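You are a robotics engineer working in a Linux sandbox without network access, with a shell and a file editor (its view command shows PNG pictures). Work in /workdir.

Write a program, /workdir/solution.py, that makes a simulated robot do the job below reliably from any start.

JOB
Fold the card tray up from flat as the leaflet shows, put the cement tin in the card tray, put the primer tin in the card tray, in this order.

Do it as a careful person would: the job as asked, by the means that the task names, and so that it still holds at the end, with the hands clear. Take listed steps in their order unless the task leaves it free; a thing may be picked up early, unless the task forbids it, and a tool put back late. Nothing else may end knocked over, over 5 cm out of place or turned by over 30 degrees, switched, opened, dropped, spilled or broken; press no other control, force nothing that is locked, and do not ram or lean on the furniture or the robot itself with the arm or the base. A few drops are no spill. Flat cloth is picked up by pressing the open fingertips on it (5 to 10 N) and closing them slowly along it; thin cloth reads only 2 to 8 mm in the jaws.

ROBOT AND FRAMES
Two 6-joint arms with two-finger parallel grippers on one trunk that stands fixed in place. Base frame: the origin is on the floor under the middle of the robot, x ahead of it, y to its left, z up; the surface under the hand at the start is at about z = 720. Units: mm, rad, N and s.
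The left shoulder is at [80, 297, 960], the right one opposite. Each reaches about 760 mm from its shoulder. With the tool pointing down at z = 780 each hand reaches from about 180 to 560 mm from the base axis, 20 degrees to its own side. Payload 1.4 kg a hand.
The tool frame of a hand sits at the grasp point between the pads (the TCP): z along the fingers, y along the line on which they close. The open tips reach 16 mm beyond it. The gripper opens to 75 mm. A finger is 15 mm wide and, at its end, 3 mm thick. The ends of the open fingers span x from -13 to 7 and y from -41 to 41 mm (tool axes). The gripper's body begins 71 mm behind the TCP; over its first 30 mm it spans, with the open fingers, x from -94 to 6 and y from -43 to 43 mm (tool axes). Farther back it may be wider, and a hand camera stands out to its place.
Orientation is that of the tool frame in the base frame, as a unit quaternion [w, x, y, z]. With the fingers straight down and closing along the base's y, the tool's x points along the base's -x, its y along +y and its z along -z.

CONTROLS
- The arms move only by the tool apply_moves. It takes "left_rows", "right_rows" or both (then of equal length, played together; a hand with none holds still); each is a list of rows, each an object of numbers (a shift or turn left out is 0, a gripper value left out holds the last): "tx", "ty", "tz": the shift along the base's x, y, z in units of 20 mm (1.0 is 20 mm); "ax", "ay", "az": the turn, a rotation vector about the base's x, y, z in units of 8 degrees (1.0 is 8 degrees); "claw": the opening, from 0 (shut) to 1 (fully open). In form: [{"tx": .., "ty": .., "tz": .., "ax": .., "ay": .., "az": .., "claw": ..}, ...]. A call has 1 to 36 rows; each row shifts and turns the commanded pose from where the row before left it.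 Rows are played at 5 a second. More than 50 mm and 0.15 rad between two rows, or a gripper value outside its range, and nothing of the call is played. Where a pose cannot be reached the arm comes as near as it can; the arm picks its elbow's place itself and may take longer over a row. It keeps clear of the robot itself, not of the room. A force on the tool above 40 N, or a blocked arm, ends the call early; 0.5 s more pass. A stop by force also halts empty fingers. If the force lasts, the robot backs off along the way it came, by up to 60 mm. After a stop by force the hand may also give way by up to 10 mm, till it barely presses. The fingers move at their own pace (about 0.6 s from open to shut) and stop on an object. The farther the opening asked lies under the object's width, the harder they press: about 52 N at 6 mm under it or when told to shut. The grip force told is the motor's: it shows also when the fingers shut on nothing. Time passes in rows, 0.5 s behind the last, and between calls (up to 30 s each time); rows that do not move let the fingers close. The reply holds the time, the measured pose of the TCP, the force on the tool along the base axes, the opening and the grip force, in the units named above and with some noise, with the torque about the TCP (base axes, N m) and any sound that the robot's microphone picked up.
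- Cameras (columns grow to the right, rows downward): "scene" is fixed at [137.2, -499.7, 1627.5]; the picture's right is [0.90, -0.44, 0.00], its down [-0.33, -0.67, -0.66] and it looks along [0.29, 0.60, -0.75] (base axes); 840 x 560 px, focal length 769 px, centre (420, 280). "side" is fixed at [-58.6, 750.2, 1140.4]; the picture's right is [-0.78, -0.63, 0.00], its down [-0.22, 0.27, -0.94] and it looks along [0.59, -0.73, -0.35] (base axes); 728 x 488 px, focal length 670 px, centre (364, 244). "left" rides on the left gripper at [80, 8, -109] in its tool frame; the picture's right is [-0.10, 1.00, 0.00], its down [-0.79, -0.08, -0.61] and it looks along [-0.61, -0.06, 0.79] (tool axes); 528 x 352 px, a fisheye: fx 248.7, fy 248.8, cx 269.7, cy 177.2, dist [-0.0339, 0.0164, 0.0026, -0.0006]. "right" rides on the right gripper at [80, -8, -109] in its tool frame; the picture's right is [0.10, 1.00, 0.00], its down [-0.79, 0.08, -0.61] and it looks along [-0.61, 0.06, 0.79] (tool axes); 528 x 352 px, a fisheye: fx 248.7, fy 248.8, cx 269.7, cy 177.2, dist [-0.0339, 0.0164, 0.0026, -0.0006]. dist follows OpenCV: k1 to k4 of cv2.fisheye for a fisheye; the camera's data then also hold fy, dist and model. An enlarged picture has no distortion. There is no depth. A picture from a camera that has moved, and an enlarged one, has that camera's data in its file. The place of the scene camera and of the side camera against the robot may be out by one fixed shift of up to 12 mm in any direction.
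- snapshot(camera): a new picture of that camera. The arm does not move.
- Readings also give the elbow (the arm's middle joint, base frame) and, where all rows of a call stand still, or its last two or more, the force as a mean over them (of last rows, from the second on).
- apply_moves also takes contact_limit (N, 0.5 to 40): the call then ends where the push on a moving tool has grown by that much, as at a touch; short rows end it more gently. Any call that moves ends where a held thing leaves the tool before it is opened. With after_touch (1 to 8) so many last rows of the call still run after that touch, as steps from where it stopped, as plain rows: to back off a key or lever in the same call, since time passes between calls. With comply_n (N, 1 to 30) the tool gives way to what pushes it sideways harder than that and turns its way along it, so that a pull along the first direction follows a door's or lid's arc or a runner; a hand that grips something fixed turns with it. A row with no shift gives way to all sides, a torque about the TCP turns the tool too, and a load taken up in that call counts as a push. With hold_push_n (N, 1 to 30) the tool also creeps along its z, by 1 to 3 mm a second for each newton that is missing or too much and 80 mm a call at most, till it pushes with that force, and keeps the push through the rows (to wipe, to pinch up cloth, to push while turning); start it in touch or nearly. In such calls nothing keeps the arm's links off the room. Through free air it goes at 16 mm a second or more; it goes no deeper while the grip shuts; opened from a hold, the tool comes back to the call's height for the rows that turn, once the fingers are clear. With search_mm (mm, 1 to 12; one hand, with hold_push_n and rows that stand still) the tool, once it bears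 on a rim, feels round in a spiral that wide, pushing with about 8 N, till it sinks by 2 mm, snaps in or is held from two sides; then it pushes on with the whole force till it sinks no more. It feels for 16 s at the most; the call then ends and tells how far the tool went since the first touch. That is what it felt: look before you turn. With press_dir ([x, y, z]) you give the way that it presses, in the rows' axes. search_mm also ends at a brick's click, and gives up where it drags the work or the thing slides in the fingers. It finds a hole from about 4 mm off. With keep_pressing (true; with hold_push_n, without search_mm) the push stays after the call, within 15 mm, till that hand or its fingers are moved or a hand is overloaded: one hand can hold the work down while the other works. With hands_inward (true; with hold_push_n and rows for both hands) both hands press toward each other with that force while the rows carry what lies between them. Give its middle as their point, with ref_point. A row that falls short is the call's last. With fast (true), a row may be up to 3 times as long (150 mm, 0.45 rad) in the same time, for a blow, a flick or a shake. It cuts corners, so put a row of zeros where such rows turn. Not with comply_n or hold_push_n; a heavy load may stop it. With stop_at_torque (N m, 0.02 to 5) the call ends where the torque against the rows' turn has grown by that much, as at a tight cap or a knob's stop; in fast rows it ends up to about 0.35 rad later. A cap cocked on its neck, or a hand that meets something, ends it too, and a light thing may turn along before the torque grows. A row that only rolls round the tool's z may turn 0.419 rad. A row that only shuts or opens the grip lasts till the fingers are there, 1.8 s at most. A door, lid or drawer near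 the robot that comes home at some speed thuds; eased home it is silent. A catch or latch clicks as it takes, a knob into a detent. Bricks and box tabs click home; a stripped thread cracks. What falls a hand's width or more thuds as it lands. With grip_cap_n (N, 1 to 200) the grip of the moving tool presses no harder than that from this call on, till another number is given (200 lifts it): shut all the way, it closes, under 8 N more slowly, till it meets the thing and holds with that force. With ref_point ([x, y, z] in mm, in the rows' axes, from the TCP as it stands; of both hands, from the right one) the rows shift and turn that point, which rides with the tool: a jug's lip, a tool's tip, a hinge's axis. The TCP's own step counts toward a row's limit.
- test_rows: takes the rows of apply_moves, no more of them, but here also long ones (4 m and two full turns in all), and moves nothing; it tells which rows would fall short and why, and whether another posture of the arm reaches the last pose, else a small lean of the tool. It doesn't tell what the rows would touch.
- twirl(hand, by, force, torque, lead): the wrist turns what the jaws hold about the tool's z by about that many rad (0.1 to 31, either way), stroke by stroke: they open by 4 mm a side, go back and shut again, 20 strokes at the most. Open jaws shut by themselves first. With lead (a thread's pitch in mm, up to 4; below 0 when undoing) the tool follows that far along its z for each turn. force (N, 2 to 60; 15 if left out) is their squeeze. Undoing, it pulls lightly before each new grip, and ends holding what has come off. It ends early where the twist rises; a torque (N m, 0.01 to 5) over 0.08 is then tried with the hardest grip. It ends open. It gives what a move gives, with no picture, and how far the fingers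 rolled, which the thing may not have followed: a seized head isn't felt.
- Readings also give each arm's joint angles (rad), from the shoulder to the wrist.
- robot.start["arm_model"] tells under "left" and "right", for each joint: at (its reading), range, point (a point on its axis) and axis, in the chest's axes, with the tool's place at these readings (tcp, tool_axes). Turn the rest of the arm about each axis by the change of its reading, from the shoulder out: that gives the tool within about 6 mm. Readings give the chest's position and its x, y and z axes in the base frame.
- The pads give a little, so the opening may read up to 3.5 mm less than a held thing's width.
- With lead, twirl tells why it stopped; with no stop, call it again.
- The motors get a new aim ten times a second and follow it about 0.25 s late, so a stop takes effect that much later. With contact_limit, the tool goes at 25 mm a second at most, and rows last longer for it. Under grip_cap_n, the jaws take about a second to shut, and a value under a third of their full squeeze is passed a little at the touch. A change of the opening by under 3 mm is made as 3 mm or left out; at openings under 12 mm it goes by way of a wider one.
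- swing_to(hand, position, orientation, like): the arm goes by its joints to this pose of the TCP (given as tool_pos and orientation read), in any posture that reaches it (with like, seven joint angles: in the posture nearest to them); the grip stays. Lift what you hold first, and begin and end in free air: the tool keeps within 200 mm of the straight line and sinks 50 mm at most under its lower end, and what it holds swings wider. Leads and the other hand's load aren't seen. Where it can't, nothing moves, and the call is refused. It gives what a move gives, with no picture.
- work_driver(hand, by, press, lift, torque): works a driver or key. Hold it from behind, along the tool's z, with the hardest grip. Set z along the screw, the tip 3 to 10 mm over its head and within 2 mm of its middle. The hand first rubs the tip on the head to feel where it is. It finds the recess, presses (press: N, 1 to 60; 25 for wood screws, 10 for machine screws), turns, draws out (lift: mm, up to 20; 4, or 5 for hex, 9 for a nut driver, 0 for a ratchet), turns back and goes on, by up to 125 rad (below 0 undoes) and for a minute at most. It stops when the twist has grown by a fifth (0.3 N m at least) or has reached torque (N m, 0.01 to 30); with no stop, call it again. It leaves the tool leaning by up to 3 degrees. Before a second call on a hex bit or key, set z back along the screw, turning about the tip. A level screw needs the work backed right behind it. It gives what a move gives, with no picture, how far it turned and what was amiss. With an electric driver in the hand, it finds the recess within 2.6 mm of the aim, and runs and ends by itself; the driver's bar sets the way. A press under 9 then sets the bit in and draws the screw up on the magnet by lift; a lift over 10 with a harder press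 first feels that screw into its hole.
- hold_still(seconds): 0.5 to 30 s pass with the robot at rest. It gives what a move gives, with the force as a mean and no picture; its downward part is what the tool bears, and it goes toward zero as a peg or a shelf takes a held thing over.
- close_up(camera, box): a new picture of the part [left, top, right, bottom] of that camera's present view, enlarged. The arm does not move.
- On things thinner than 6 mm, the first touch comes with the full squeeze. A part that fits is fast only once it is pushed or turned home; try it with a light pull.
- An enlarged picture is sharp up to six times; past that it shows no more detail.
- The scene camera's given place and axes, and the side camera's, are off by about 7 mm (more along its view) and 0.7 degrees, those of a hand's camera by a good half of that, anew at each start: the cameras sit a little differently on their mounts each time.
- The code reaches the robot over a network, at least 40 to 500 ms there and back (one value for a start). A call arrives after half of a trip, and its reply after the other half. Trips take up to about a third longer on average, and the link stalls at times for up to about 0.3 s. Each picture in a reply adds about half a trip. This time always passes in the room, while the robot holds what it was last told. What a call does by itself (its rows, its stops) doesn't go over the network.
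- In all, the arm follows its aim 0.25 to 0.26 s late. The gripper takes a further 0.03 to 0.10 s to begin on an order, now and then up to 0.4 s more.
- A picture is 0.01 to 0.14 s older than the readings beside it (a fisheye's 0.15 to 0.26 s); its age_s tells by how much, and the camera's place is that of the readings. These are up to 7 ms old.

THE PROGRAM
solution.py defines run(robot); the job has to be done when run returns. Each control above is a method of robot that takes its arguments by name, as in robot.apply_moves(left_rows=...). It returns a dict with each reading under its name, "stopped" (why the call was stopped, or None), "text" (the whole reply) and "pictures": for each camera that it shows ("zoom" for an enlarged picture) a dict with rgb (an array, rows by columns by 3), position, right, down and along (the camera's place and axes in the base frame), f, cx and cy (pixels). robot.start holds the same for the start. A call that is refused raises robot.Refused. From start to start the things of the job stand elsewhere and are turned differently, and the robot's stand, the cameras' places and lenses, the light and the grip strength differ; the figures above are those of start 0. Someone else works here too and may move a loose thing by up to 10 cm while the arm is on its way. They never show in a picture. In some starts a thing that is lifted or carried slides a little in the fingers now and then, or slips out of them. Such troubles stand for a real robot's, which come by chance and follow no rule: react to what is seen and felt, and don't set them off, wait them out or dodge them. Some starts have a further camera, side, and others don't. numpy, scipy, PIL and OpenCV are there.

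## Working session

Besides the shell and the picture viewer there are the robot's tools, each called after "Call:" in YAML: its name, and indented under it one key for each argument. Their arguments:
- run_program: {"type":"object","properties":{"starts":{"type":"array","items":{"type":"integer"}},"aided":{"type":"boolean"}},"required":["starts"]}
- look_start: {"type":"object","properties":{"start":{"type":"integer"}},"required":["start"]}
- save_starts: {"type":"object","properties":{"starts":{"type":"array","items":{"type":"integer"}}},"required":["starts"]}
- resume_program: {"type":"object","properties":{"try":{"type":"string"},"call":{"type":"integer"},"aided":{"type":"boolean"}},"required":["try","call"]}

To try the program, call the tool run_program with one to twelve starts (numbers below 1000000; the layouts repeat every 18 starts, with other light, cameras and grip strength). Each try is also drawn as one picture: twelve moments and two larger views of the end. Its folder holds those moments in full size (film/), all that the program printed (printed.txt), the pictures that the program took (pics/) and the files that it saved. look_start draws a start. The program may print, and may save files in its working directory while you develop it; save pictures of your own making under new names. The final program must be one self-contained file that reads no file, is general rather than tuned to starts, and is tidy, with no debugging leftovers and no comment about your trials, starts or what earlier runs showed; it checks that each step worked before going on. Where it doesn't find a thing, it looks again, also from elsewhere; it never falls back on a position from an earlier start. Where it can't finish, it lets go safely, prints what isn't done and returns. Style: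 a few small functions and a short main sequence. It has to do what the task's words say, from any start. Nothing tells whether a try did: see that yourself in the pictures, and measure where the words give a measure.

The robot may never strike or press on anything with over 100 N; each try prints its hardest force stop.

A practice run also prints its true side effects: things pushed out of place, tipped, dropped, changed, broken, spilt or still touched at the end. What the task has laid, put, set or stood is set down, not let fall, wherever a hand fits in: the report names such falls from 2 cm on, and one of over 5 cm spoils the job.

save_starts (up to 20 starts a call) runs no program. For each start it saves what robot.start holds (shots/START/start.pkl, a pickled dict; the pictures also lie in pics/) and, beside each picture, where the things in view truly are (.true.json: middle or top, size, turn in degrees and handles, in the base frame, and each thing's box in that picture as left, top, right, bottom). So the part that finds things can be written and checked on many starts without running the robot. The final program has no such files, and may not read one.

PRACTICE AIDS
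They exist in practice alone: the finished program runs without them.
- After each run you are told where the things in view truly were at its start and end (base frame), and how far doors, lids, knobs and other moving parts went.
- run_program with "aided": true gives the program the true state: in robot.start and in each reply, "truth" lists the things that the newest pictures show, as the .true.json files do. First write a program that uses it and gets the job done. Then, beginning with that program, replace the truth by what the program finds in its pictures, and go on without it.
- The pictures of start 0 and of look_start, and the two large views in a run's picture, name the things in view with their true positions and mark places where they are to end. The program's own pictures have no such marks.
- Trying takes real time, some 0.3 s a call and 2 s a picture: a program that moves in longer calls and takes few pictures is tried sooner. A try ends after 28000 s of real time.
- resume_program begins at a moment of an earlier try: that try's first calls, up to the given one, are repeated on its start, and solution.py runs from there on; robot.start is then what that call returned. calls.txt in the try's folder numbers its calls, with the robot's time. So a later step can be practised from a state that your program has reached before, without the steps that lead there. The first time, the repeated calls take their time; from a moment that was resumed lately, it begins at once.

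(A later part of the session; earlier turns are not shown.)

```bash
cd /workdir && cat src/a_geo.py src/c_arm.py
```

```text
"""Fold the card tray up from flat, then stand the cement tin and the primer tin in it.

Lengths are in mm, angles in degrees. The tray's own axes are u (along it, toward the robot's left),
v (across it, toward the robot) and h (up from the counter).
"""
from contextlib import suppress

import cv2
import numpy as np
from scipy.spatial import ConvexHull
from scipy.spatial.transform import Rotation

X, Y, Z = np.eye(3)
TABLE, CARD, BOARD = 720.0, 2.5, 9.0


class Trouble(Exception):
    """A step did not go as planned."""


def check(condition, trouble):
    if not condition:
        raise Trouble(trouble)


# ---------------------------------------------------------------- geometry

def unit(v):
    v = np.asarray(v, float)
    return v / (np.linalg.norm(v, axis=-1, keepdims=True) + 1e-12)


def rot(axis, angle):
    return Rotation.from_rotvec(unit(axis) * np.radians(angle)).as_matrix()


def turn_of(R):
    return np.degrees(Rotation.from_matrix(R).as_rotvec())


def axes(z, x):
    """The orientation with this z axis whose x axis lies nearest to x."""
    z = unit(z)
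    x = unit(x - z * (x @ z))
    return np.stack([x, np.cross(z, x), z], 1)


def pose(R=np.eye(3), p=(0, 0, 0)):
    T = np.eye(4)
    T[:3, :3], T[:3, 3] = R, p
    return T


def apply(T, points):
    return np.asarray(points, float) @ T[:3, :3].T + T[:3, 3]


def about(point, axis, angle):
    R = rot(axis, angle)
    return pose(R, point - R @ point)


def nudge(x):
    return pose(Rotation.from_rotvec(np.radians(x[3:6])).as_matrix(), x[:3])


def up(T, height):
    return pose(p=(0, 0, height)) @ T


def back(T, distance):
    return T @ pose(p=(0, 0, -distance))


def on_table(x, y, turn):
    return pose(rot(Z, turn), (x, y, TABLE))


# ---------------------------------------------------------------- the card

def make_panels():
    """name: (parent, point on the hinge, hinge axis, outline in the flat blank, the outline's folded sides)"""
    panels = {'floor': (None, None, None, np.array([(1, -1), (1, 1), (-1, 1), (-1, -1)]) * (108.3, 51.5), None)}
    wall = np.array([(104.8, 51.5), (104.8, 99.8), (-104.8, 99.8), (-104.8, 51.5)])
    ear = np.array([(104.8, 54.8), (147.5, 54.8), (151.5, 58.6), (151.5, 81.3), (127, 96.2), (104.8, 97.6)])
    outer = np.array([(108.3, -53), (156.3, -53), (156.3, 53), (108.3, 53)])
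    top = np.array([(156.3, -48.8), (163, -48.4), (163, 48.4), (156.3, 48.8)])
    inner = np.array([(163, -48.4), (208, -45.8), (208, -10), (211, -8), (211, 8), (208, 10), (208, 45.8), (163, 48.4)])
    for s in (1, -1):
        panels['wall', s] = ('floor', 51.5 * s * Y, s * X, wall * (1, s), (0, 2, 3))
    for e in (1, -1):
        for s in (1, -1):
            panels['ear', e, s] = (('wall', s), 104.8 * e * X, -e * Y, ear * (e, s), (5,))
        panels['outer', e] = ('floor', 108.3 * e * X, -e * Y, outer * (e, 1), (1, 3))
        panels['top', e] = (('outer', e), 156.3 * e * X, -e * Y, top * (e, 1), (1, 3))
        panels['inner', e] = (('top', e), 163 * e * X, -e * Y, inner * (e, 1), (7,))
    return panels


def make_rim(outline, folded):
    """Points along a panel's outline: their places, tangents, outward directions, and whether the side is cut."""
    corners, rows = np.c_[outline, np.zeros(len(outline))], []
    for i, (a, b) in enumerate(zip(corners, np.roll(corners, -1, 0))):
        tangent, count = unit(b - a), int(np.linalg.norm(b - a) / 4)
        outward = np.cross(tangent, Z)
        outward *= np.sign(outward @ (a - corners.mean(0)))
        rows += [(a + (b - a) * (k + 0.5) / count, tangent, outward, i not in folded) for k in range(count)]
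    return [np.array(column) for column in zip(*rows)]


PANELS = make_panels()
HINGES = list(PANELS)[1:]
RIMS = {name: make_rim(*PANELS[name][3:]) for name in HINGES}
HULLS = {name: ConvexHull(panel[3]).equations for name, panel in PANELS.items()}
FRONT, BACK = ('wall', 1), ('wall', -1)
FLAP = [('outer', 1), ('top', 1), ('inner', 1)]
FLAP_SHAPES = [(0, 0, 0), (22, 8, 4), (48, 8, 4), (48, 27, 3), (50, 57, 10), (50, 55, 33), (50, 45, 60), (90, 88, 92)]


def panel_poses(place, angles, lift=(0, 0, 0)):
    """The pose of each panel. A panel's own frame is that of the flat blank, with z = 0 inside the card."""
    poses = {'floor': up(on_table(*place), CARD / 2) @ nudge(np.r_[0, 0, lift, 0])}
    for name in HINGES:
        parent, point, axis = PANELS[name][:3]
        poses[name] = poses[parent] @ about(point, axis, angles.get(name, 0.0))
    return poses


def outlines(poses):
    """The outline of each panel in the base frame, finely divided."""
    for name, T in poses.items():
        corners = np.c_[PANELS[name][3], np.zeros(len(PANELS[name][3]))]
        yield apply(T, np.linspace(corners, np.roll(corners, -1, 0), 8, axis=1).reshape(-1, 3))


def nearest_panel(eye, points, poses, skip):
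    """For the sight line through each point, the distance to the nearest other panel, the point's being 1."""
    nearest = np.full(len(points), np.inf)
    for name, T in poses.items():
        if name != skip:
            origin, way = (eye - T[:3, 3]) @ T[:3, :3], (points - eye) @ T[:3, :3]
            s = -origin[2] / np.where(np.abs(way[:, 2]) < 1e-9, 1e-9, way[:, 2])
            spot, hull = origin[:2] + way[:, :2] * s[:, None], HULLS[name]
            inside = (spot @ hull[:, :2].T + hull[:, 2] < 0.5).all(1) & (s > 0)
            nearest = np.where(inside, np.minimum(nearest, s), nearest)
    return nearest


# ---------------------------------------------------------------- the arms

TIP = pose(p=(0, 0, 16))
STIFFNESS = np.array([80, 80, 80, 10, 10, 10.0])  # of the joints, in N m per rad
JOINTS = [0, 1, 3, 4, 5, 6]  # the readings of the six joints that move


class Chain:
    """Forward and inverse kinematics of one arm."""

    def __init__(self, start, name):
        model, chest = start['arm_model'][name], np.array(start['chest position'])
        self.at, self.limits = np.array(model['at'])[JOINTS], np.array(model['range'])[JOINTS]
        self.points, self.axes = np.array(model['point'])[JOINTS] + chest, unit(np.array(model['axis'])[JOINTS])
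        self.tool = pose(Rotation.from_matrix(np.array(model['tool_axes']).T).as_matrix(), model['tcp'] + chest)

    def forward(self, q):
        """The tool's pose, and each joint's axis and a point on it."""
        T, directions, points = np.eye(4), [], []
        turns = Rotation.from_rotvec(self.axes * (q - self.at)[:, None]).as_matrix()
        for turn, axis, point in zip(turns, self.axes, self.points):
            directions.append(T[:3, :3] @ axis)
            points.append(apply(T, point))
            T = T @ pose(turn, point - turn @ point)
        return T @ self.tool, np.array(directions), np.array(points)

    def inverse(self, goal, q, offset):
        """The joint angles near q that reach goal, within the limits shifted by offset; None if there are none."""
        for _ in range(60):
            T, directions, points = self.forward(q)
            miss = np.r_[(goal - T)[:3, 3] / 200, np.radians(turn_of(goal[:3, :3] @ T[:3, :3].T))]
            if np.abs(miss).max() < 2e-4:
                return q
            J = np.r_[np.cross(directions, T[:3, 3] - points).T / 200, directions.T]
            step = np.linalg.solve(J.T @ J + 2e-4 * np.eye(6), J.T @ miss)
            q = np.clip(q + step * min(1, 0.4 / np.abs(step).max()), *(self.limits.T + offset + [[0.03], [-0.03]]))
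        return None


class Hand:
    """One arm. It takes and gives true poses of the fingertips' middle, allowing for the errors of its readings."""

    def __init__(self, world, name):
        self.world, self.name, self.chain = world, name, Chain(world.reply, name)
        self.command, self.seen_at, self.holding = self.read(), self.joints(), 0.0
        self.mount = fit_mount(View(world.reply['pictures'][name]), self.read(), self.get('opening'))

    def get(self, key):
        return self.world.reply[f'{self.name}_{key}']

    def joints(self):
        return np.array(self.get('joint angles'))[JOINTS]

    def read(self):
        return pose(Rotation.from_quat(np.roll(self.get('orientation'), -1)).as_matrix(), self.get('tool_pos'))

    def tool(self, error):
        true = pose(p=error[6:]) @ self.chain.forward(self.joints() + np.radians(error[:6]))[0]
        return true @ np.linalg.inv(self.chain.forward(self.joints())[0]) @ self.read()

    def tip(self):
        return self.tool(self.world.x[ERROR[self.name]]) @ TIP

    def solve(self, tips, push=(0, 0, 0)):
        """The joint readings to ask for so that the fingertips pass these poses, pushing with the force push."""
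        error = self.world.x[ERROR[self.name]]
        offset, shift = np.radians(error[:6]), pose(p=-error[6:])
        q, commands = self.joints() + offset, []
        for tip in tips:
            goal = shift @ tip @ np.linalg.inv(TIP)
            q = self.chain.inverse(goal, q, offset)
            if q is None and not commands:
                q = self.chain.inverse(goal, self.chain.at * (1, 1, 1, 1, 1, 0), offset)
            if q is None:
                raise Trouble(f'the {self.name} hand cannot reach {tip[:3, 3].round()}')
            directions, points = self.chain.forward(q)[1:]
            commands.append(q - offset + np.cross(directions, (shift @ tip)[:3, 3] - points) @ push / 1000 / STIFFNESS)
        return commands

    def reaches(self, *tips):
        try:
            return bool(self.solve(tips))
        except Trouble:
            return False

    def rows_to(self, goal, step, angle):
        shift, turn = (goal - self.command)[:3, 3], turn_of(goal[:3, :3] @ self.command[:3, :3].T)
        count = int(np.ceil(max(1, np.linalg.norm(shift) / step, np.linalg.norm(turn) / angle)))
        self.command = goal
        return [dict(zip(('tx', 'ty', 'tz', 'ax', 'ay', 'az'), (np.r_[shift / 20, turn / 8] / count).tolist()))] * count

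    def rows(self, joints, step, angle):
        return [row for q in joints for row in self.rows_to(self.chain.forward(q)[0], step, angle)]

    def play(self, rows, opening=None, rest=0, **options):
        """Play rows. A stop, a pose out of reach and a lost grip are troubles; card that yields to the jaws is not."""
        if opening is not None:
            rows = [dict(rows[0], claw=opening / 75)] + rows[1:]
        rows, hands = rows + [{}] * rest, self.world.hands.values()
        for first in range(0, len(rows), 36):
            reply = self.world.call('apply_moves', **{self.name + '_rows': rows[first:first + 36]}, **options)
            short = 'out of reach' in reply['text']
            for hand in hands if reply['stopped'] else [self] * short:
                hand.command = hand.read()
            if any(hand.get('opening') < 0.5 * hand.holding for hand in hands):
                raise Trouble('the grip was lost')
            if short or reply['stopped'] and 'left the tool' not in reply['stopped']:
                raise Trouble(reply['stopped'] or f'the {self.name} hand fell short')
            if reply['stopped']:
                return

    def move(self, *tips, opening=None, rest=0, step=25, angle=7, push=(0, 0, 0)):
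        self.play(self.rows(self.solve(tips, push), step, angle), opening, rest)

    def travel(self, tip, opening=None, rest=2):
        """Go to tip through free air, with all joints turning evenly."""
        now, goal = self.joints(), self.solve([tip])[0]
        self.play(self.rows(np.linspace(now, goal, 2 + int(np.abs(goal - now).max() / 0.1))[1:], 40, 8.4), opening, rest)

    def settle(self, tip):
        """Go to tip in free air, and make up for the sag and friction of the joints."""
        self.move(tip, step=15, rest=1)
        goal, self.command = self.command, self.read()
        self.play(self.rows_to(goal, 10, 5), rest=1)

    def squeeze(self, force):
        self.play([{}], opening=0, rest=2, grip_cap_n=force)

    def pinch(self, width, force=60):
        """Shut the jaws, and check that they hold something about this thick."""
        self.squeeze(force)
        if abs(self.get('opening') - width) > 1.1 + 0.08 * width:
            raise Trouble(f'the {self.name} jaws read {self.get("opening")} mm, not {width}')
        self.holding = width

    def let_go(self, opening=36, rise=25):
        """Take the load off the arm, open the jaws, and draw back along the fingers."""
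        tip, self.holding = self.tip(), 0.0
        self.move(tip, opening=(opening + self.get('opening')) / 2, rest=2)
        self.move(back(tip, 20), back(tip, 35), up(back(tip, 50), rise), opening=opening, step=15)


# ---------------------------------------------------------------- what is known

PLACE, LIFT, ANGLES = slice(0, 3), slice(3, 6), slice(6, 18)
ERROR = {'left': slice(18, 27), 'right': slice(27, 36), 'scene': slice(36, 42), 'side': slice(42, 48)}
NEAR, WIDE = (12, 8, 5, 3, 2), (30, 20, 12, 8, 5, 3, 2)  # how far from the expected edges to look, in pixels


class World:
    """The card's place and hinge angles and the errors of arms and cameras, as a mean x and a covariance."""

    def __init__(self, robot):
        self.robot, self.reply, self.edge, self.clicks, self.tins = robot, robot.start, None, 0, {}
        arm, camera = [1.0, 1.5, 1.5, 4, 3, 3, 12, 12, 8], [8, 8, 8, 0.5, 0.5, 0.5]
        self.x = np.r_[450, 250, 90, np.zeros(45)]
        self.cov = np.diag(np.r_[30, 30, 10, np.full(15, 0.01), arm, arm, camera, camera] ** 2)
        self.hands = {name: Hand(self, name) for name in ('left', 'right')}
        self.left, self.right = self.hands.values()
        self.fixed = [name for name in ('scene', 'side') if name in robot.start['pictures']]

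    def call(self, control, **arguments):
        reply = getattr(self.robot, control)(**arguments)
        self.reply = reply if 'left_tool_pos' in reply else self.reply
        self.clicks += 'click' in reply['text']
        return reply

    def frame(self):
        return on_table(*self.x[PLACE])

    def place_at(self, frame):
        self.x[PLACE] = *frame[:2, 3], np.degrees(np.arctan2(frame[1, 0], frame[0, 0]))

    def angles(self, x=None):
        return dict(zip(HINGES, (self.x if x is None else x)[ANGLES]))

    def angle(self, hinge):
        return self.angles()[hinge]

    def poses(self, x=None, changed=()):
        x = self.x if x is None else x
        return panel_poses(x[PLACE], {**self.angles(x), **dict(changed)}, x[LIFT])

    def reset(self, part, value, sigma):
        index = np.arange(len(self.x))[part]
        self.x[index] = value
        self.cov[index, :] = self.cov[:, index] = 0
        self.cov[index, index] = np.square(sigma)

    def expect(self, hinge, angle, sigma=3):
        self.reset([ANGLES.start + HINGES.index(hinge)], angle, sigma)

    def expect_all(self, hinges, angles, sigma):
        for hinge, angle in zip(hinges, angles):
            self.expect(hinge, angle, sigma)

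    def loosen(self, shift, turn):
        self.cov[PLACE, PLACE] += np.diag(np.square([shift, shift, turn]))

    def flip(self):
        """Name the card's parts anew after it has been turned round."""
        order = np.arange(len(self.x))
        order[ANGLES] = [ANGLES.start + HINGES.index((name[0], *(-k for k in name[1:]))) for name in HINGES]
        self.x, self.cov = self.x[order], self.cov[np.ix_(order, order)]
        self.x[2] = (self.x[2] + 270) % 360 - 90

    def camera(self, name, view, x):
        if name in self.hands:
            return self.hands[name].tool(x[ERROR[name]]) @ self.hands[name].mount
        return view.given @ nudge(x[ERROR[name]])

    def view(self, name):
        view = View(self.call('snapshot', camera=name)['pictures'][name])
        view.T = self.camera(name, view, self.x)
        return view

    def fit(self, name, view, reaches):
        """Fit everything to the card's edges in a view of the camera name."""
        if name in self.hands:
            hand = self.hands[name]
            moved, hand.seen_at = min(1.0, 0.1 + np.linalg.norm(hand.joints() - hand.seen_at)), hand.joints()
            self.cov[ERROR[name], ERROR[name]] += np.diag([0.04] * 6 + [1.0] * 3) * moved
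        x, prior, steps = self.x.copy(), np.linalg.inv(self.cov), 0.01 * np.eye(len(self.x))
        view.T = self.camera(name, view, x)
        for reach in reaches:
            matches = rim_matches(view, self.poses(x), reach)
            if not matches:
                return
            edge, normal = (np.concatenate([match[k] for match in matches]) for k in (2, 3))

            def misses(poses, T):
                points = np.concatenate([apply(poses[panel], local) for panel, local, _, _ in matches])
                return ((view.pixels(points, T) - edge) * normal).sum(1)
            for _ in range(2):
                poses, jacobian = self.poses(x), np.zeros((len(edge), len(x)))
                miss = misses(poses, view.T)
                for i in range(ANGLES.stop):
                    jacobian[:, i] = (misses(self.poses(x + steps[i]), view.T) - miss) / 0.01
                for i in range(len(x))[ERROR[name]]:
                    jacobian[:, i] = (misses(poses, self.camera(name, view, x + steps[i])) - miss) / 0.01
                H, g = robust_terms(miss, jacobian, reach / 3)
                x = x - np.linalg.solve(prior + H, prior @ (x - self.x) + g)
                view.T = self.camera(name, view, x)
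        self.x, self.cov = x, np.linalg.inv(prior + H)

    def measure(self, view, hinge):
        """Find the angle of a long wall or an ear, or the shape of the left flap, with no guess to start from."""
        group, shapes = (FLAP, FLAP_SHAPES) if hinge in FLAP else ([hinge], np.arange(0, 98, 2)[:, None])

        def score(shape):
            poses = self.poses(changed=zip(group, shape))
            return (view.card * view.silhouette(poses)).sum() + 200 * flute_score(view, poses, hinge)
        shape = max(shapes, key=score)
        self.expect_all(group, shape, 1 if shape[0] == 0 or min(shape) > 85 and hinge in FLAP else 6)

    def look(self, name, reaches=NEAR, measure=()):
        """Take a picture and fit the card to it. It is a trouble if the card is not about where it should be."""
        before, view = (self.x.copy(), self.cov.copy()), self.view(name)
        for _ in range(2 if measure else 1):
            self.cov = before[1].copy()
            for hinge in measure:
                self.measure(view, hinge)
            self.fit(name, view, reaches)
            reaches = (5, 3, 2)
        if agreement(view, self.poses()) < 0.5:
            self.x, self.cov = before
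            raise Trouble('the card is not where it was')
        return view
```

```bash
cd /workdir && cat src/d_steps.py
```

```text
# ---------------------------------------------------------------- finding and moving the card

DOWN = axes(-Z, -X)
LAYER, END_WALL, TIN = 2.1, 8.8, 51.0  # what the jaws read on the card, on a finished end wall and on a tin


def find_card(w):
    """Find the flat blank and the counter's front edge."""
    for x in (290, 255, 325):
        w.left.travel(pose(DOWN, (x, 260, 900)), 75)
        views = {name: w.view(name) for name in [*w.fixed, 'left']}
        w.reset(PLACE, search_card(views.values(), w.x[PLACE], {}, range(0, 180, 3)), (20, 20, 8))
        for name, view in views.items():
            w.fit(name, view, WIDE)
        w.edge, contrast = find_counter_edge(views['left'], w.x[PLACE])
        if contrast > 0.5 and agreement(views['left'], w.poses()) > 0.5:
            return
    raise Trouble('the card or the edge of the counter is not to be seen')


def find_again(w):
    """Look for the card from above, and measure its folds anew."""
    w.left.travel(pose(DOWN, (np.clip(w.x[0] - 120, 290, 400), np.clip(w.x[1], 100, 520), 900)), 75)
    views = [w.view(name) for name in [*w.fixed, 'left']]
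    w.reset(PLACE, search_card(views, w.x[PLACE], w.angles(), w.x[2] + np.arange(-45, 46, 3)), (15, 15, 6))
    w.reset(LIFT, 0, 0.01)
    for hinge in HINGES:
        w.expect(hinge, w.angle(hinge), 10 if w.angle(hinge) > 10 else 1)
    w.look('left', WIDE)


def inspect(w, end, measure=(), u=130, h=100):
    """Look at one end of the tray from over its middle line."""
    w.left.travel(w.frame() @ pose(axes(-Z, -end * X), (end * u, 0, h)), 75)
    w.look('left', WIDE, measure)


def between(A, B, share):
    turn = turn_of(B[:3, :3] @ A[:3, :3].T)
    return pose(rot(turn, share * np.linalg.norm(turn)) @ A[:3, :3], A[:3, 3] + share * (B - A)[:3, 3])


def drag(w, goal, spots):
    """Slide the card toward the frame goal with the open fingertips pressed on it. They slip a quarter of the way."""
    def path(spot):
        return [between(w.frame(), goal, share) @ spot for share in np.linspace(0, 1.35, 7)]
    hand, press = w.left, -10 * Z
    spots = [pose(axes(-Z, Y), (u, v, CARD)) for u, v in spots]
    spot = next((s for s in spots if hand.reaches(up(path(s)[0], 60), *path(s), up(path(s)[-1], 70))), spots[-1])
    hand.move(up(path(spot)[0], 60), opening=75, rest=2)
    w.look('left')
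    tips = path(spot)
    hand.settle(up(tips[0], 5))
    hand.move(tips[0], push=press / 5, step=4)
    hand.move(tips[0], push=press, step=8)
    hand.move(*tips[1:], step=10, angle=4, rest=2, push=press + 5 * unit((tips[-1] - tips[0])[:3, 3]))
    tip = hand.tip()
    w.place_at(between(w.frame(), tip @ np.linalg.inv(spot), 1 / 1.35))
    w.loosen(10, 4)
    hand.move(tip, push=press, step=10)
    hand.move(up(tip, 5), up(tip, 70), rest=2)
    w.look('left', WIDE)


def wall_at(frame, angle):
    """The pose of the front wall at this angle, with the floor at frame."""
    return up(frame, CARD / 2) @ about(51.5 * Y, X, angle)


def on_wall(u, height, lean=0, side=1):
    """The fingertips' pose astride a long wall, in that panel's frame."""
    return pose(axes(-side * Y, -X) @ rot(Y, lean), (u, side * (51.5 + height), 0))


def pinch_flat_wall(w):
    """Slide the card till its front wall overhangs the counter, and take that wall by its faces. Gives the grip."""
    hand, goal, slope = w.left, on_table(w.edge + 42, 480, 90), 38
    for _ in range(7):
        miss = apply(w.frame() - goal, (70, 0, 0))
        if abs(miss[0]) < 10 and abs(miss[1]) < 25 and abs(w.x[2] - 90) < 6:
            break
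        drag(w, goal, [(0, v) for v in (15 if w.angle(BACK) > 30 else 0, 30, 60)] + [(80, 60), (-80, 60)])
    else:
        raise Trouble('the card does not slide to the edge')

    def jaws(below=0.0, behind=0.0):
        R = (wall_at(w.frame(), slope) @ on_wall(70, 0, 10))[:3, :3]
        return pose(R, apply(w.frame(), (70, 50.5, 10.5))) @ pose(p=(0, below, -behind))
    hand.travel(wall_at(w.frame(), 90) @ on_wall(70, 100, 10), 75, rest=0)
    hand.move(wall_at(w.frame(), 60) @ on_wall(70, 90, 10), jaws(12, 60), rest=2)
    w.look('left')
    hand.move(jaws(12, 5), step=15)
    hand.settle(jaws(4))
    hand.move(jaws(), step=5)
    hand.pinch(LAYER)
    w.x[:2] = apply(w.frame(), -13 * Y)[:2]
    w.expect(FRONT, slope - 2, 4)
    w.loosen(6, 2)
    w.reset(LIFT, (1, 1, 0), (3, 2, 0.5))
    w.look('left', WIDE)
    u, v, _ = apply(np.linalg.inv(w.poses()[FRONT]), hand.tip()[:3, 3])
    w.reset(LIFT, 0, 0.01)
    return on_wall(u, v - 51.5, 10)


def take(w, panel, grip, changed=()):
    """Bring the left hand's fingers down over a standing panel, and shut them on it. Gives the grip."""
    def target(distance):
        return back(w.poses(changed=changed)[panel] @ grip, distance)
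    w.left.travel(target(65), 40)
    w.look('left')
    w.left.move(target(10), step=15)
    w.left.settle(target(0))
    w.left.pinch(LAYER)
    return grip


def carry(w, grip, stations, press):
    """Lead the held front wall through stations (x, y, turn, the wall's angle), pressing the card on the counter."""
    now, tips = np.r_[w.x[PLACE], w.angle(FRONT)], []
    for station in np.array(stations, float):
        count = int(max(1, np.abs(station - now)[2:].max() / 7))
        tips += [wall_at(on_table(*s[:3]), s[3]) @ grip for s in np.linspace(now, station, count + 1)[1:]]
        now = station
    try:
        w.left.move(*tips, step=15, angle=7.9, rest=1, push=-press * Z)
    finally:
        wall = w.left.tip() @ np.linalg.inv(grip)
        w.expect(FRONT, np.degrees(np.arctan2(wall[2, 1], wall[2, 2])))
        w.place_at(wall @ np.linalg.inv(wall_at(np.eye(4), w.angle(FRONT))))


def set_free(w, angle):
    """Let go of the front wall, which springs back to about this angle."""
    w.expect(FRONT, angle, 6)
    w.loosen(6, 3)
    w.left.let_go()


def work_x(w):
    return max(395, w.edge + 70)


def bring(w, y, turn, end, via=()):
    """Slide the tray by its front wall to a place along the counter, unless it is there."""
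    if np.linalg.norm(w.x[:2] - (work_x(w), y)) > 30 or abs(w.x[2] - turn) > 12:
        grip, angle = take(w, FRONT, on_wall(0, 17)), w.angle(FRONT)
        carry(w, grip, [(*place, min(90, angle + 3)) for place in (*via, (work_x(w), y, turn))], 1)
        set_free(w, angle)
        inspect(w, end)


# ---------------------------------------------------------------- folding

def raise_wall(w):
    """Take the front wall and bend it past upright. Gives the grip."""
    if w.angle(FRONT) > 30:
        return take(w, FRONT, on_wall(60, 15, 10))
    grip = pinch_flat_wall(w)
    carry(w, grip, [(w.edge + 70, 480, 90, 45)], 1)
    carry(w, grip, [(*w.x[:2], 90, 111)], 5)
    return grip


def fold_first_wall(w):
    """Crease the front wall as far as it bends, since it springs back by half, and turn it to the back."""
    if w.angle(BACK) < 70:
        grip, edge = raise_wall(w), w.edge
        via = [s for s in ((edge + 20, 440, 45, 85), (edge + 10, 380, 0, 85)) if s[2] < w.x[2]]
        carry(w, grip, [(*w.x[PLACE], 85), *via, (edge + 63, 400, -45, 90)], 2)
        carry(w, grip, [(*w.x[:2], -45, 154)], 10)
        carry(w, grip, [(*w.x[:2], -45, 84)], 1)
        carry(w, grip, [(edge + 42, 480, -90, 84)], 0)
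        set_free(w, 76)
        w.flip()
        inspect(w, -1, u=60)


def fold_second_wall(w):
    grip = raise_wall(w)
    carry(w, grip, [(*w.x[PLACE], 85), (w.edge + 70, 300, 90, 85)], 2)
    carry(w, grip, [(*w.x[:2], 90, 128)], 8)
    carry(w, grip, [(*w.x[:2], 90, 85), (work_x(w), 380, 82, 72)], 1)
    set_free(w, 66)
    inspect(w, -1)
    check(w.angle(FRONT) > 55, 'the long wall does not stay up')


def fold_ear(w, end, side):
    """Pinch an ear and roll it inward, far past square, with its wall held upright."""
    ear, wall = ('ear', end, side), ('wall', side)
    grip = pose(axes(-side * Y, -side * end * X) @ rot(Y, 0 if side > 0 else -20),
                (end * (136 if side > 0 else 141), side * 68.5, 0))
    bring(w, *((380, 82) if end < 0 else (260, 98)), end)
    rest, start = w.angle(wall), w.angle(ear)
    lean = rest if side > 0 else 86

    def joints(angle, upright, press):
        tip = w.poses(changed={wall: lean + (88 - lean) * np.clip(upright, 0, 1), ear: angle})[ear] @ grip
        return w.left.solve([tip], -press * Z)[0]
    take(w, ear, grip, {wall: lean})
    there = [joints(a, (a - start) / 40, np.interp(a, (0, 90), (3, 12))) for a in np.linspace(start, 158, 16)[1:]]
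    w.expect(ear, 80, 10)
    w.left.play(w.left.rows(there, 25, 7.9), rest=3)
    w.left.play(w.left.rows([joints(a, (a - 88) / 22, 2) for a in np.linspace(148, 88, 7)], 25, 7.9), rest=1)
    w.left.let_go(30)
    w.expect(wall, rest, 4)
    w.loosen(6, 4)
    inspect(w, end, [ear])
    check(w.angle(ear) > 70, 'the ear does not stay folded')


def clamp(w, h, width, force):
    """Take the tray's right end with the right hand, the jaws along the tray. Gives the grip in the tray's frame."""
    def at(height):
        return w.frame() @ pose(rot(X, -42) @ axes(-Z, Y), (-105.5, -12, height))
    w.right.travel(at(110), 45)
    w.look('right', (45, *WIDE))
    for height in (60, 25):
        w.right.move(at(height), step=15, rest=2)
        w.look('right')
    w.right.settle(at(h))
    w.right.pinch(width, force)
    return np.linalg.inv(w.frame()) @ w.right.tip()


def tip_tray(w, hold, tilt, press):
    """With the right hand, raise the tray's left end or press it down."""
    w.right.move(w.frame() @ about(-108.3 * X, -Y, tilt) @ hold, step=8, angle=4, rest=1, push=-press * Z)


def at_flap(w, u, h, tilt=50, opening=0):
    """The left hand with its jaws along the tray, leaning outward, and the tip of its leading finger at (u, h)."""
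    return w.frame() @ pose(rot(Y, tilt) @ axes(-Z, Y), (u, 10, h)) @ pose(p=(0, opening / 2, 0))


def sweep(w, stations):
    """Lead the finger through stations (u, h, tilt, opening, push along u, push along h), making up for its lag."""
    lag = np.zeros(3)
    for u, h, tilt, opening, along, upward in stations:
        goal = at_flap(w, u, h, tilt, opening)
        w.left.move(pose(p=lag) @ goal, opening=opening, step=8, angle=5, rest=1, push=w.frame()[:3, :3] @ (along, 0, upward))
        lag += 0.7 * (goal - w.left.tip())[:3, 3]


def raise_flap(w, hold):
    """Get a finger under the left flap and crease it over the ears."""
    if w.angle(FLAP[0]) < 35:
        w.left.travel(at_flap(w, 250, 70), 0, rest=0)
        tip_tray(w, hold, 11, 2)
        w.left.move(at_flap(w, 222, 12), step=12)
        w.left.settle(at_flap(w, 183, 10))
        w.left.move(at_flap(w, 178, 24), step=8)
        tip_tray(w, hold, 0, 3)
        tip_tray(w, hold, -3, 8)
        w.expect_all(FLAP, (48, 27, 3), 8)
        sweep(w, [(168, 45, 50, 10, -1, 1), (150, 64, 50, 25, -1.5, 0.7), (122, 76, 50, 38, -2, 0),
                  (90, 72, 50, 38, -3.5, -1), (77, 58, 33, 38, -3.5, -2.5)])
        w.left.move(*[at_flap(w, u, h, 50, 38) for u, h in ((100, 74), (135, 76), (175, 80), (185, 130))], step=12)
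        tip_tray(w, hold, 0, 2)
        w.loosen(3, 2)
    inspect(w, 1, FLAP[:1], h=115)
    check(w.angle(FLAP[0]) > 35, 'the flap does not stay up')


def straighten(w, side):
    """Set a long wall upright. Its right ear slides along in the eased clamp, which then keeps it there."""
    wall = ('wall', side)
    grip = take(w, wall, on_wall(50 if side < 0 else 68, 18, 0, side))

    def at(angle):
        return w.poses(changed={wall: angle})[wall] @ grip
    w.right.squeeze(25)
    w.left.move(at(w.angle(wall)), push=-6 * Z, step=8)
    w.left.move(at(90), at(100), push=-10 * Z, angle=3, step=8, rest=3)
    w.right.squeeze(60)
    w.left.move(at(92), rest=1)
    w.left.let_go()
    w.expect(wall, 91)
    w.loosen(2, 1)
    inspect(w, 1, h=115)


def roll_flap(w, hold):
    """Roll the flap over the ears, squeeze it till its tab clicks into the floor, and press its top level."""
    def on_top(h):
        return w.frame() @ pose(DOWN, (103, 0, h))
    hand, clicks = w.left, w.clicks
    tip_tray(w, hold, -3, 8)
    hand.travel(at_flap(w, 185, 130, 50, 25), 25)
    w.look('left')
    hand.settle(at_flap(w, 180, 72, 50, 25))
    w.expect_all(FLAP, (50, 55, 33), 10)
    sweep(w, [(150, 64, 50, 25, -1.5, 0.7), (122, 76, 50, 38, -2, 0), (98, 68, 50, 38, -3.5, -1),
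              (90, 56, 40, 30, -3.5, -5), (88, 46, 25, 26, -3, -9), (72, 42, 20, 42, -4, -4),
              (70, 26, 8, 42, -3, -4), (74, 12, 0, 38, -2, -2)])
    for opening in (28, 22, 16, 12):
        hand.move(at_flap(w, 110.5 - opening, 12, 0, opening), opening=opening, step=5, rest=2)
    hand.play(hand.rows(hand.solve([at_flap(w, 101, 12, 0, 9)]), 5, 7), opening=0, rest=5, grip_cap_n=25)
    hand.let_go()
    check(w.clicks > clicks, 'the tab did not click')
    w.expect_all(FLAP, (90, 88, 92), 1)
    for side in (1, -1):
        w.expect(('wall', side), 89, 2)
        w.expect(('ear', 1, side), 89, 1)
    hand.travel(on_top(75), 30, rest=0)
    hand.settle(on_top(57))
    hand.move(on_top(51), push=-14 * Z, step=6, rest=2)
    hand.move(on_top(55), on_top(100))
    w.right.let_go(30, 40)
    w.right.travel(pose(DOWN, (330, -150, 960)), rest=0)
    w.loosen(4, 2)
    inspect(w, 1, FLAP[:1])
    check(w.angle(FLAP[0]) > 80, 'the end wall sprang open')


def close_first_end(w):
    """The right hand clamps both right ears, so that the long walls stay upright while the left end is closed."""
    carry(w, take(w, FRONT, on_wall(68, 20)), [(work_x(w) + 10, 270, 110, 86)], 1)
    w.loosen(4, 3)
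    hold = clamp(w, 9, LAYER, 60)
    w.left.let_go()
    raise_flap(w, hold)
    for side in (-1, 1, -1):
        if w.angle(('wall', side)) < 85:
            straighten(w, side)
    check(min(w.angle(FRONT), w.angle(BACK)) > 82, 'the long walls do not stay upright')
    roll_flap(w, hold)


def turn_round(w):
    bring(w, 270, -70, -1, via=[(w.edge + 110, 300, 20)] * int(w.x[2] > 20))
    w.flip()


def close_second_end(w):
    bring(w, 270, 110, 1)
    hold = clamp(w, 14, END_WALL, 35)
    raise_flap(w, hold)
    roll_flap(w, hold)


# ---------------------------------------------------------------- the tins

HAND_PARTS = [((80, -8, -125), 24), ((40, -8, -115), 15), *[((0, side * y, z), 8) for side in (1, -1)
                                                           for y, z in ((38, -5), (42, -35), (52, -70))]]


def at_tin(foot, azimuth, tilt):
    """The fingertips' pose round the upper part of a tin, reaching for it from this azimuth."""
    return pose(rot(Z, azimuth), foot) @ pose(rot(Y, -tilt) @ DOWN, (10, 0, 30))


def clears(tip, feet):
    """Whether the open hand and its camera keep off the tins that stand at these places."""
    gaps = [np.hypot(max(0, np.hypot(x, y) - 26), max(0, z - 70)) - radius
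            for point, radius in HAND_PARTS for x, y, z in apply(tip, point) - np.reshape(feet, (-1, 3))]
    return min(gaps, default=99) > 10


def choose_azimuth(w, foot, tilt, others):
    """The azimuth nearest to the arm's own direction from which the right hand can work at foot, or None."""
    radial = np.degrees(np.arctan2(foot[1] + 300, foot[0] - 60))
    for swing in sorted(range(-60, 61, 10), key=abs):
        tip = at_tin(foot, radial + swing, tilt)
        if clears(tip, others) and w.right.reaches(back(tip, 100), up(tip, -8), up(tip, 85)):
            return radial + swing
    return None


def spot_tin(w, view, tin, area):
    """Note where the view shows a tin standing in area, on the board or the counter. Tells whether it does."""
    foot, score = max((find_tin(view, tin, area, TABLE + floor) for floor in (BOARD, 0)), key=lambda found: found[1])
    if score > 0.3:
        w.tins[tin] = foot
    return score > 0.3


def find_tins(w, tins):
    for place in ((330, -150, 960), (400, -40, 940), (330, -300, 940), (450, -200, 900)):
        w.right.travel(pose(DOWN, place), 75)
        view = w.view('right')
        tins = [tin for tin in tins if not spot_tin(w, view, tin, (w.edge, 740, -440, 200))]
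        if not tins:
            return
    raise Trouble(f'the {tins[0]} tin is not to be seen')


def pick_tin(w, tin, spot, waiting):
    """Take a tin with the steepest hand that reaches both it and its spot in the tray. Gives that tilt."""
    hand = w.right
    find_tins(w, waiting)
    others = [foot for name, foot in w.tins.items() if name != tin]
    for tilt in range(25, 46, 5):
        azimuth = choose_azimuth(w, w.tins[tin], tilt, others)
        if azimuth is not None and choose_azimuth(w, spot, tilt, others) is not None:
            break
    else:
        raise Trouble(f'the {tin} tin is out of reach')
    for move, distance in ((hand.travel, 100), (hand.move, 55)):
        move(back(at_tin(w.tins[tin], azimuth, tilt), distance), opening=75, rest=2)
        check(spot_tin(w, w.view('right'), tin, around(w.tins[tin], 25)), f'the {tin} tin is not where it was')
    tip = at_tin(w.tins[tin], azimuth, tilt)
    hand.settle(back(tip, 30))
    hand.move(tip, step=10, rest=1)
    hand.pinch(TIN, 40)
    return tilt


def put_tin(w, tin, u, waiting):
    """Stand a tin in the tray, at u along its middle line."""
    def spot():
        return apply(w.frame(), (u, 0, CARD))
    hand = w.right
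    if not hand.holding:
        bring(w, 195, 100, 1)
        w.left.travel(pose(DOWN, (330, 470, 920)), rest=0)
        w.tilt = pick_tin(w, tin, spot(), waiting)
        hand.move(up(hand.tip(), 90), step=12)
    azimuth = choose_azimuth(w, spot(), w.tilt, [foot for name, foot in w.tins.items() if name != tin])
    check(azimuth is not None, 'the tray is out of reach')
    hand.travel(up(at_tin(spot(), azimuth, w.tilt), 90))
    w.loosen(4, 2)
    w.look('right', WIDE)
    tip = at_tin(spot(), azimuth, w.tilt)
    hand.settle(up(tip, 62))
    hand.settle(up(tip, 12))
    hand.move(up(tip, -4), step=5, rest=2)
    hand.let_go(68, 30)
    hand.move(up(back(tip, 70), 90), rest=2)
    w.tins[tin], score = find_tin(w.view('right'), tin, around(spot(), 30), TABLE + CARD)
    check(score > 0.1, f'the {tin} tin is not seen standing in the tray')


# ---------------------------------------------------------------- the job

def stand_clear(w):
    """Let go of the card and take the hands up and away. A held tin is only lifted."""
    for hand, y in ((w.left, 470), (w.right, -150)):
        with suppress(Trouble):
            if hand.holding < TIN and hand.tip()[2, 3] < TABLE + 90:
                hand.let_go(max(36, hand.get('opening')))
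        with suppress(Trouble):
            hand.move(up(hand.tip(), max(0, TABLE + 150 - hand.tip()[2, 3])))
        with suppress(Trouble):
            if not hand.holding:
                hand.travel(pose(DOWN, (330, y, 940)), rest=0)


def attempt(w, step, *arguments):
    """Do a step. After a trouble, stand clear, look for the card again and try anew. Tells whether it got done."""
    for count in range(5):
        try:
            if count and step is not find_card:
                find_again(w)
            step(w, *arguments)
            return True
        except (Trouble, w.robot.Refused) as trouble:
            print(f'{step.__name__}: {trouble}')
            stand_clear(w)
    return False


STEPS = [(find_card,), (fold_first_wall,), (fold_second_wall,),
         (fold_ear, -1, -1), (fold_ear, -1, 1), (fold_ear, 1, -1), (fold_ear, 1, 1),
         (close_first_end,), (turn_round,), (close_second_end,),
         (put_tin, 'cement', 35, ['cement', 'primer']), (put_tin, 'primer', -48, ['primer'])]


def run(robot):
    w = World(robot)
    for index, step in enumerate(STEPS):
        if not attempt(w, *step):
            print('Not done:', ', '.join(step.__name__ for step, *_ in STEPS[index:]))
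            return
    stand_clear(w)
```

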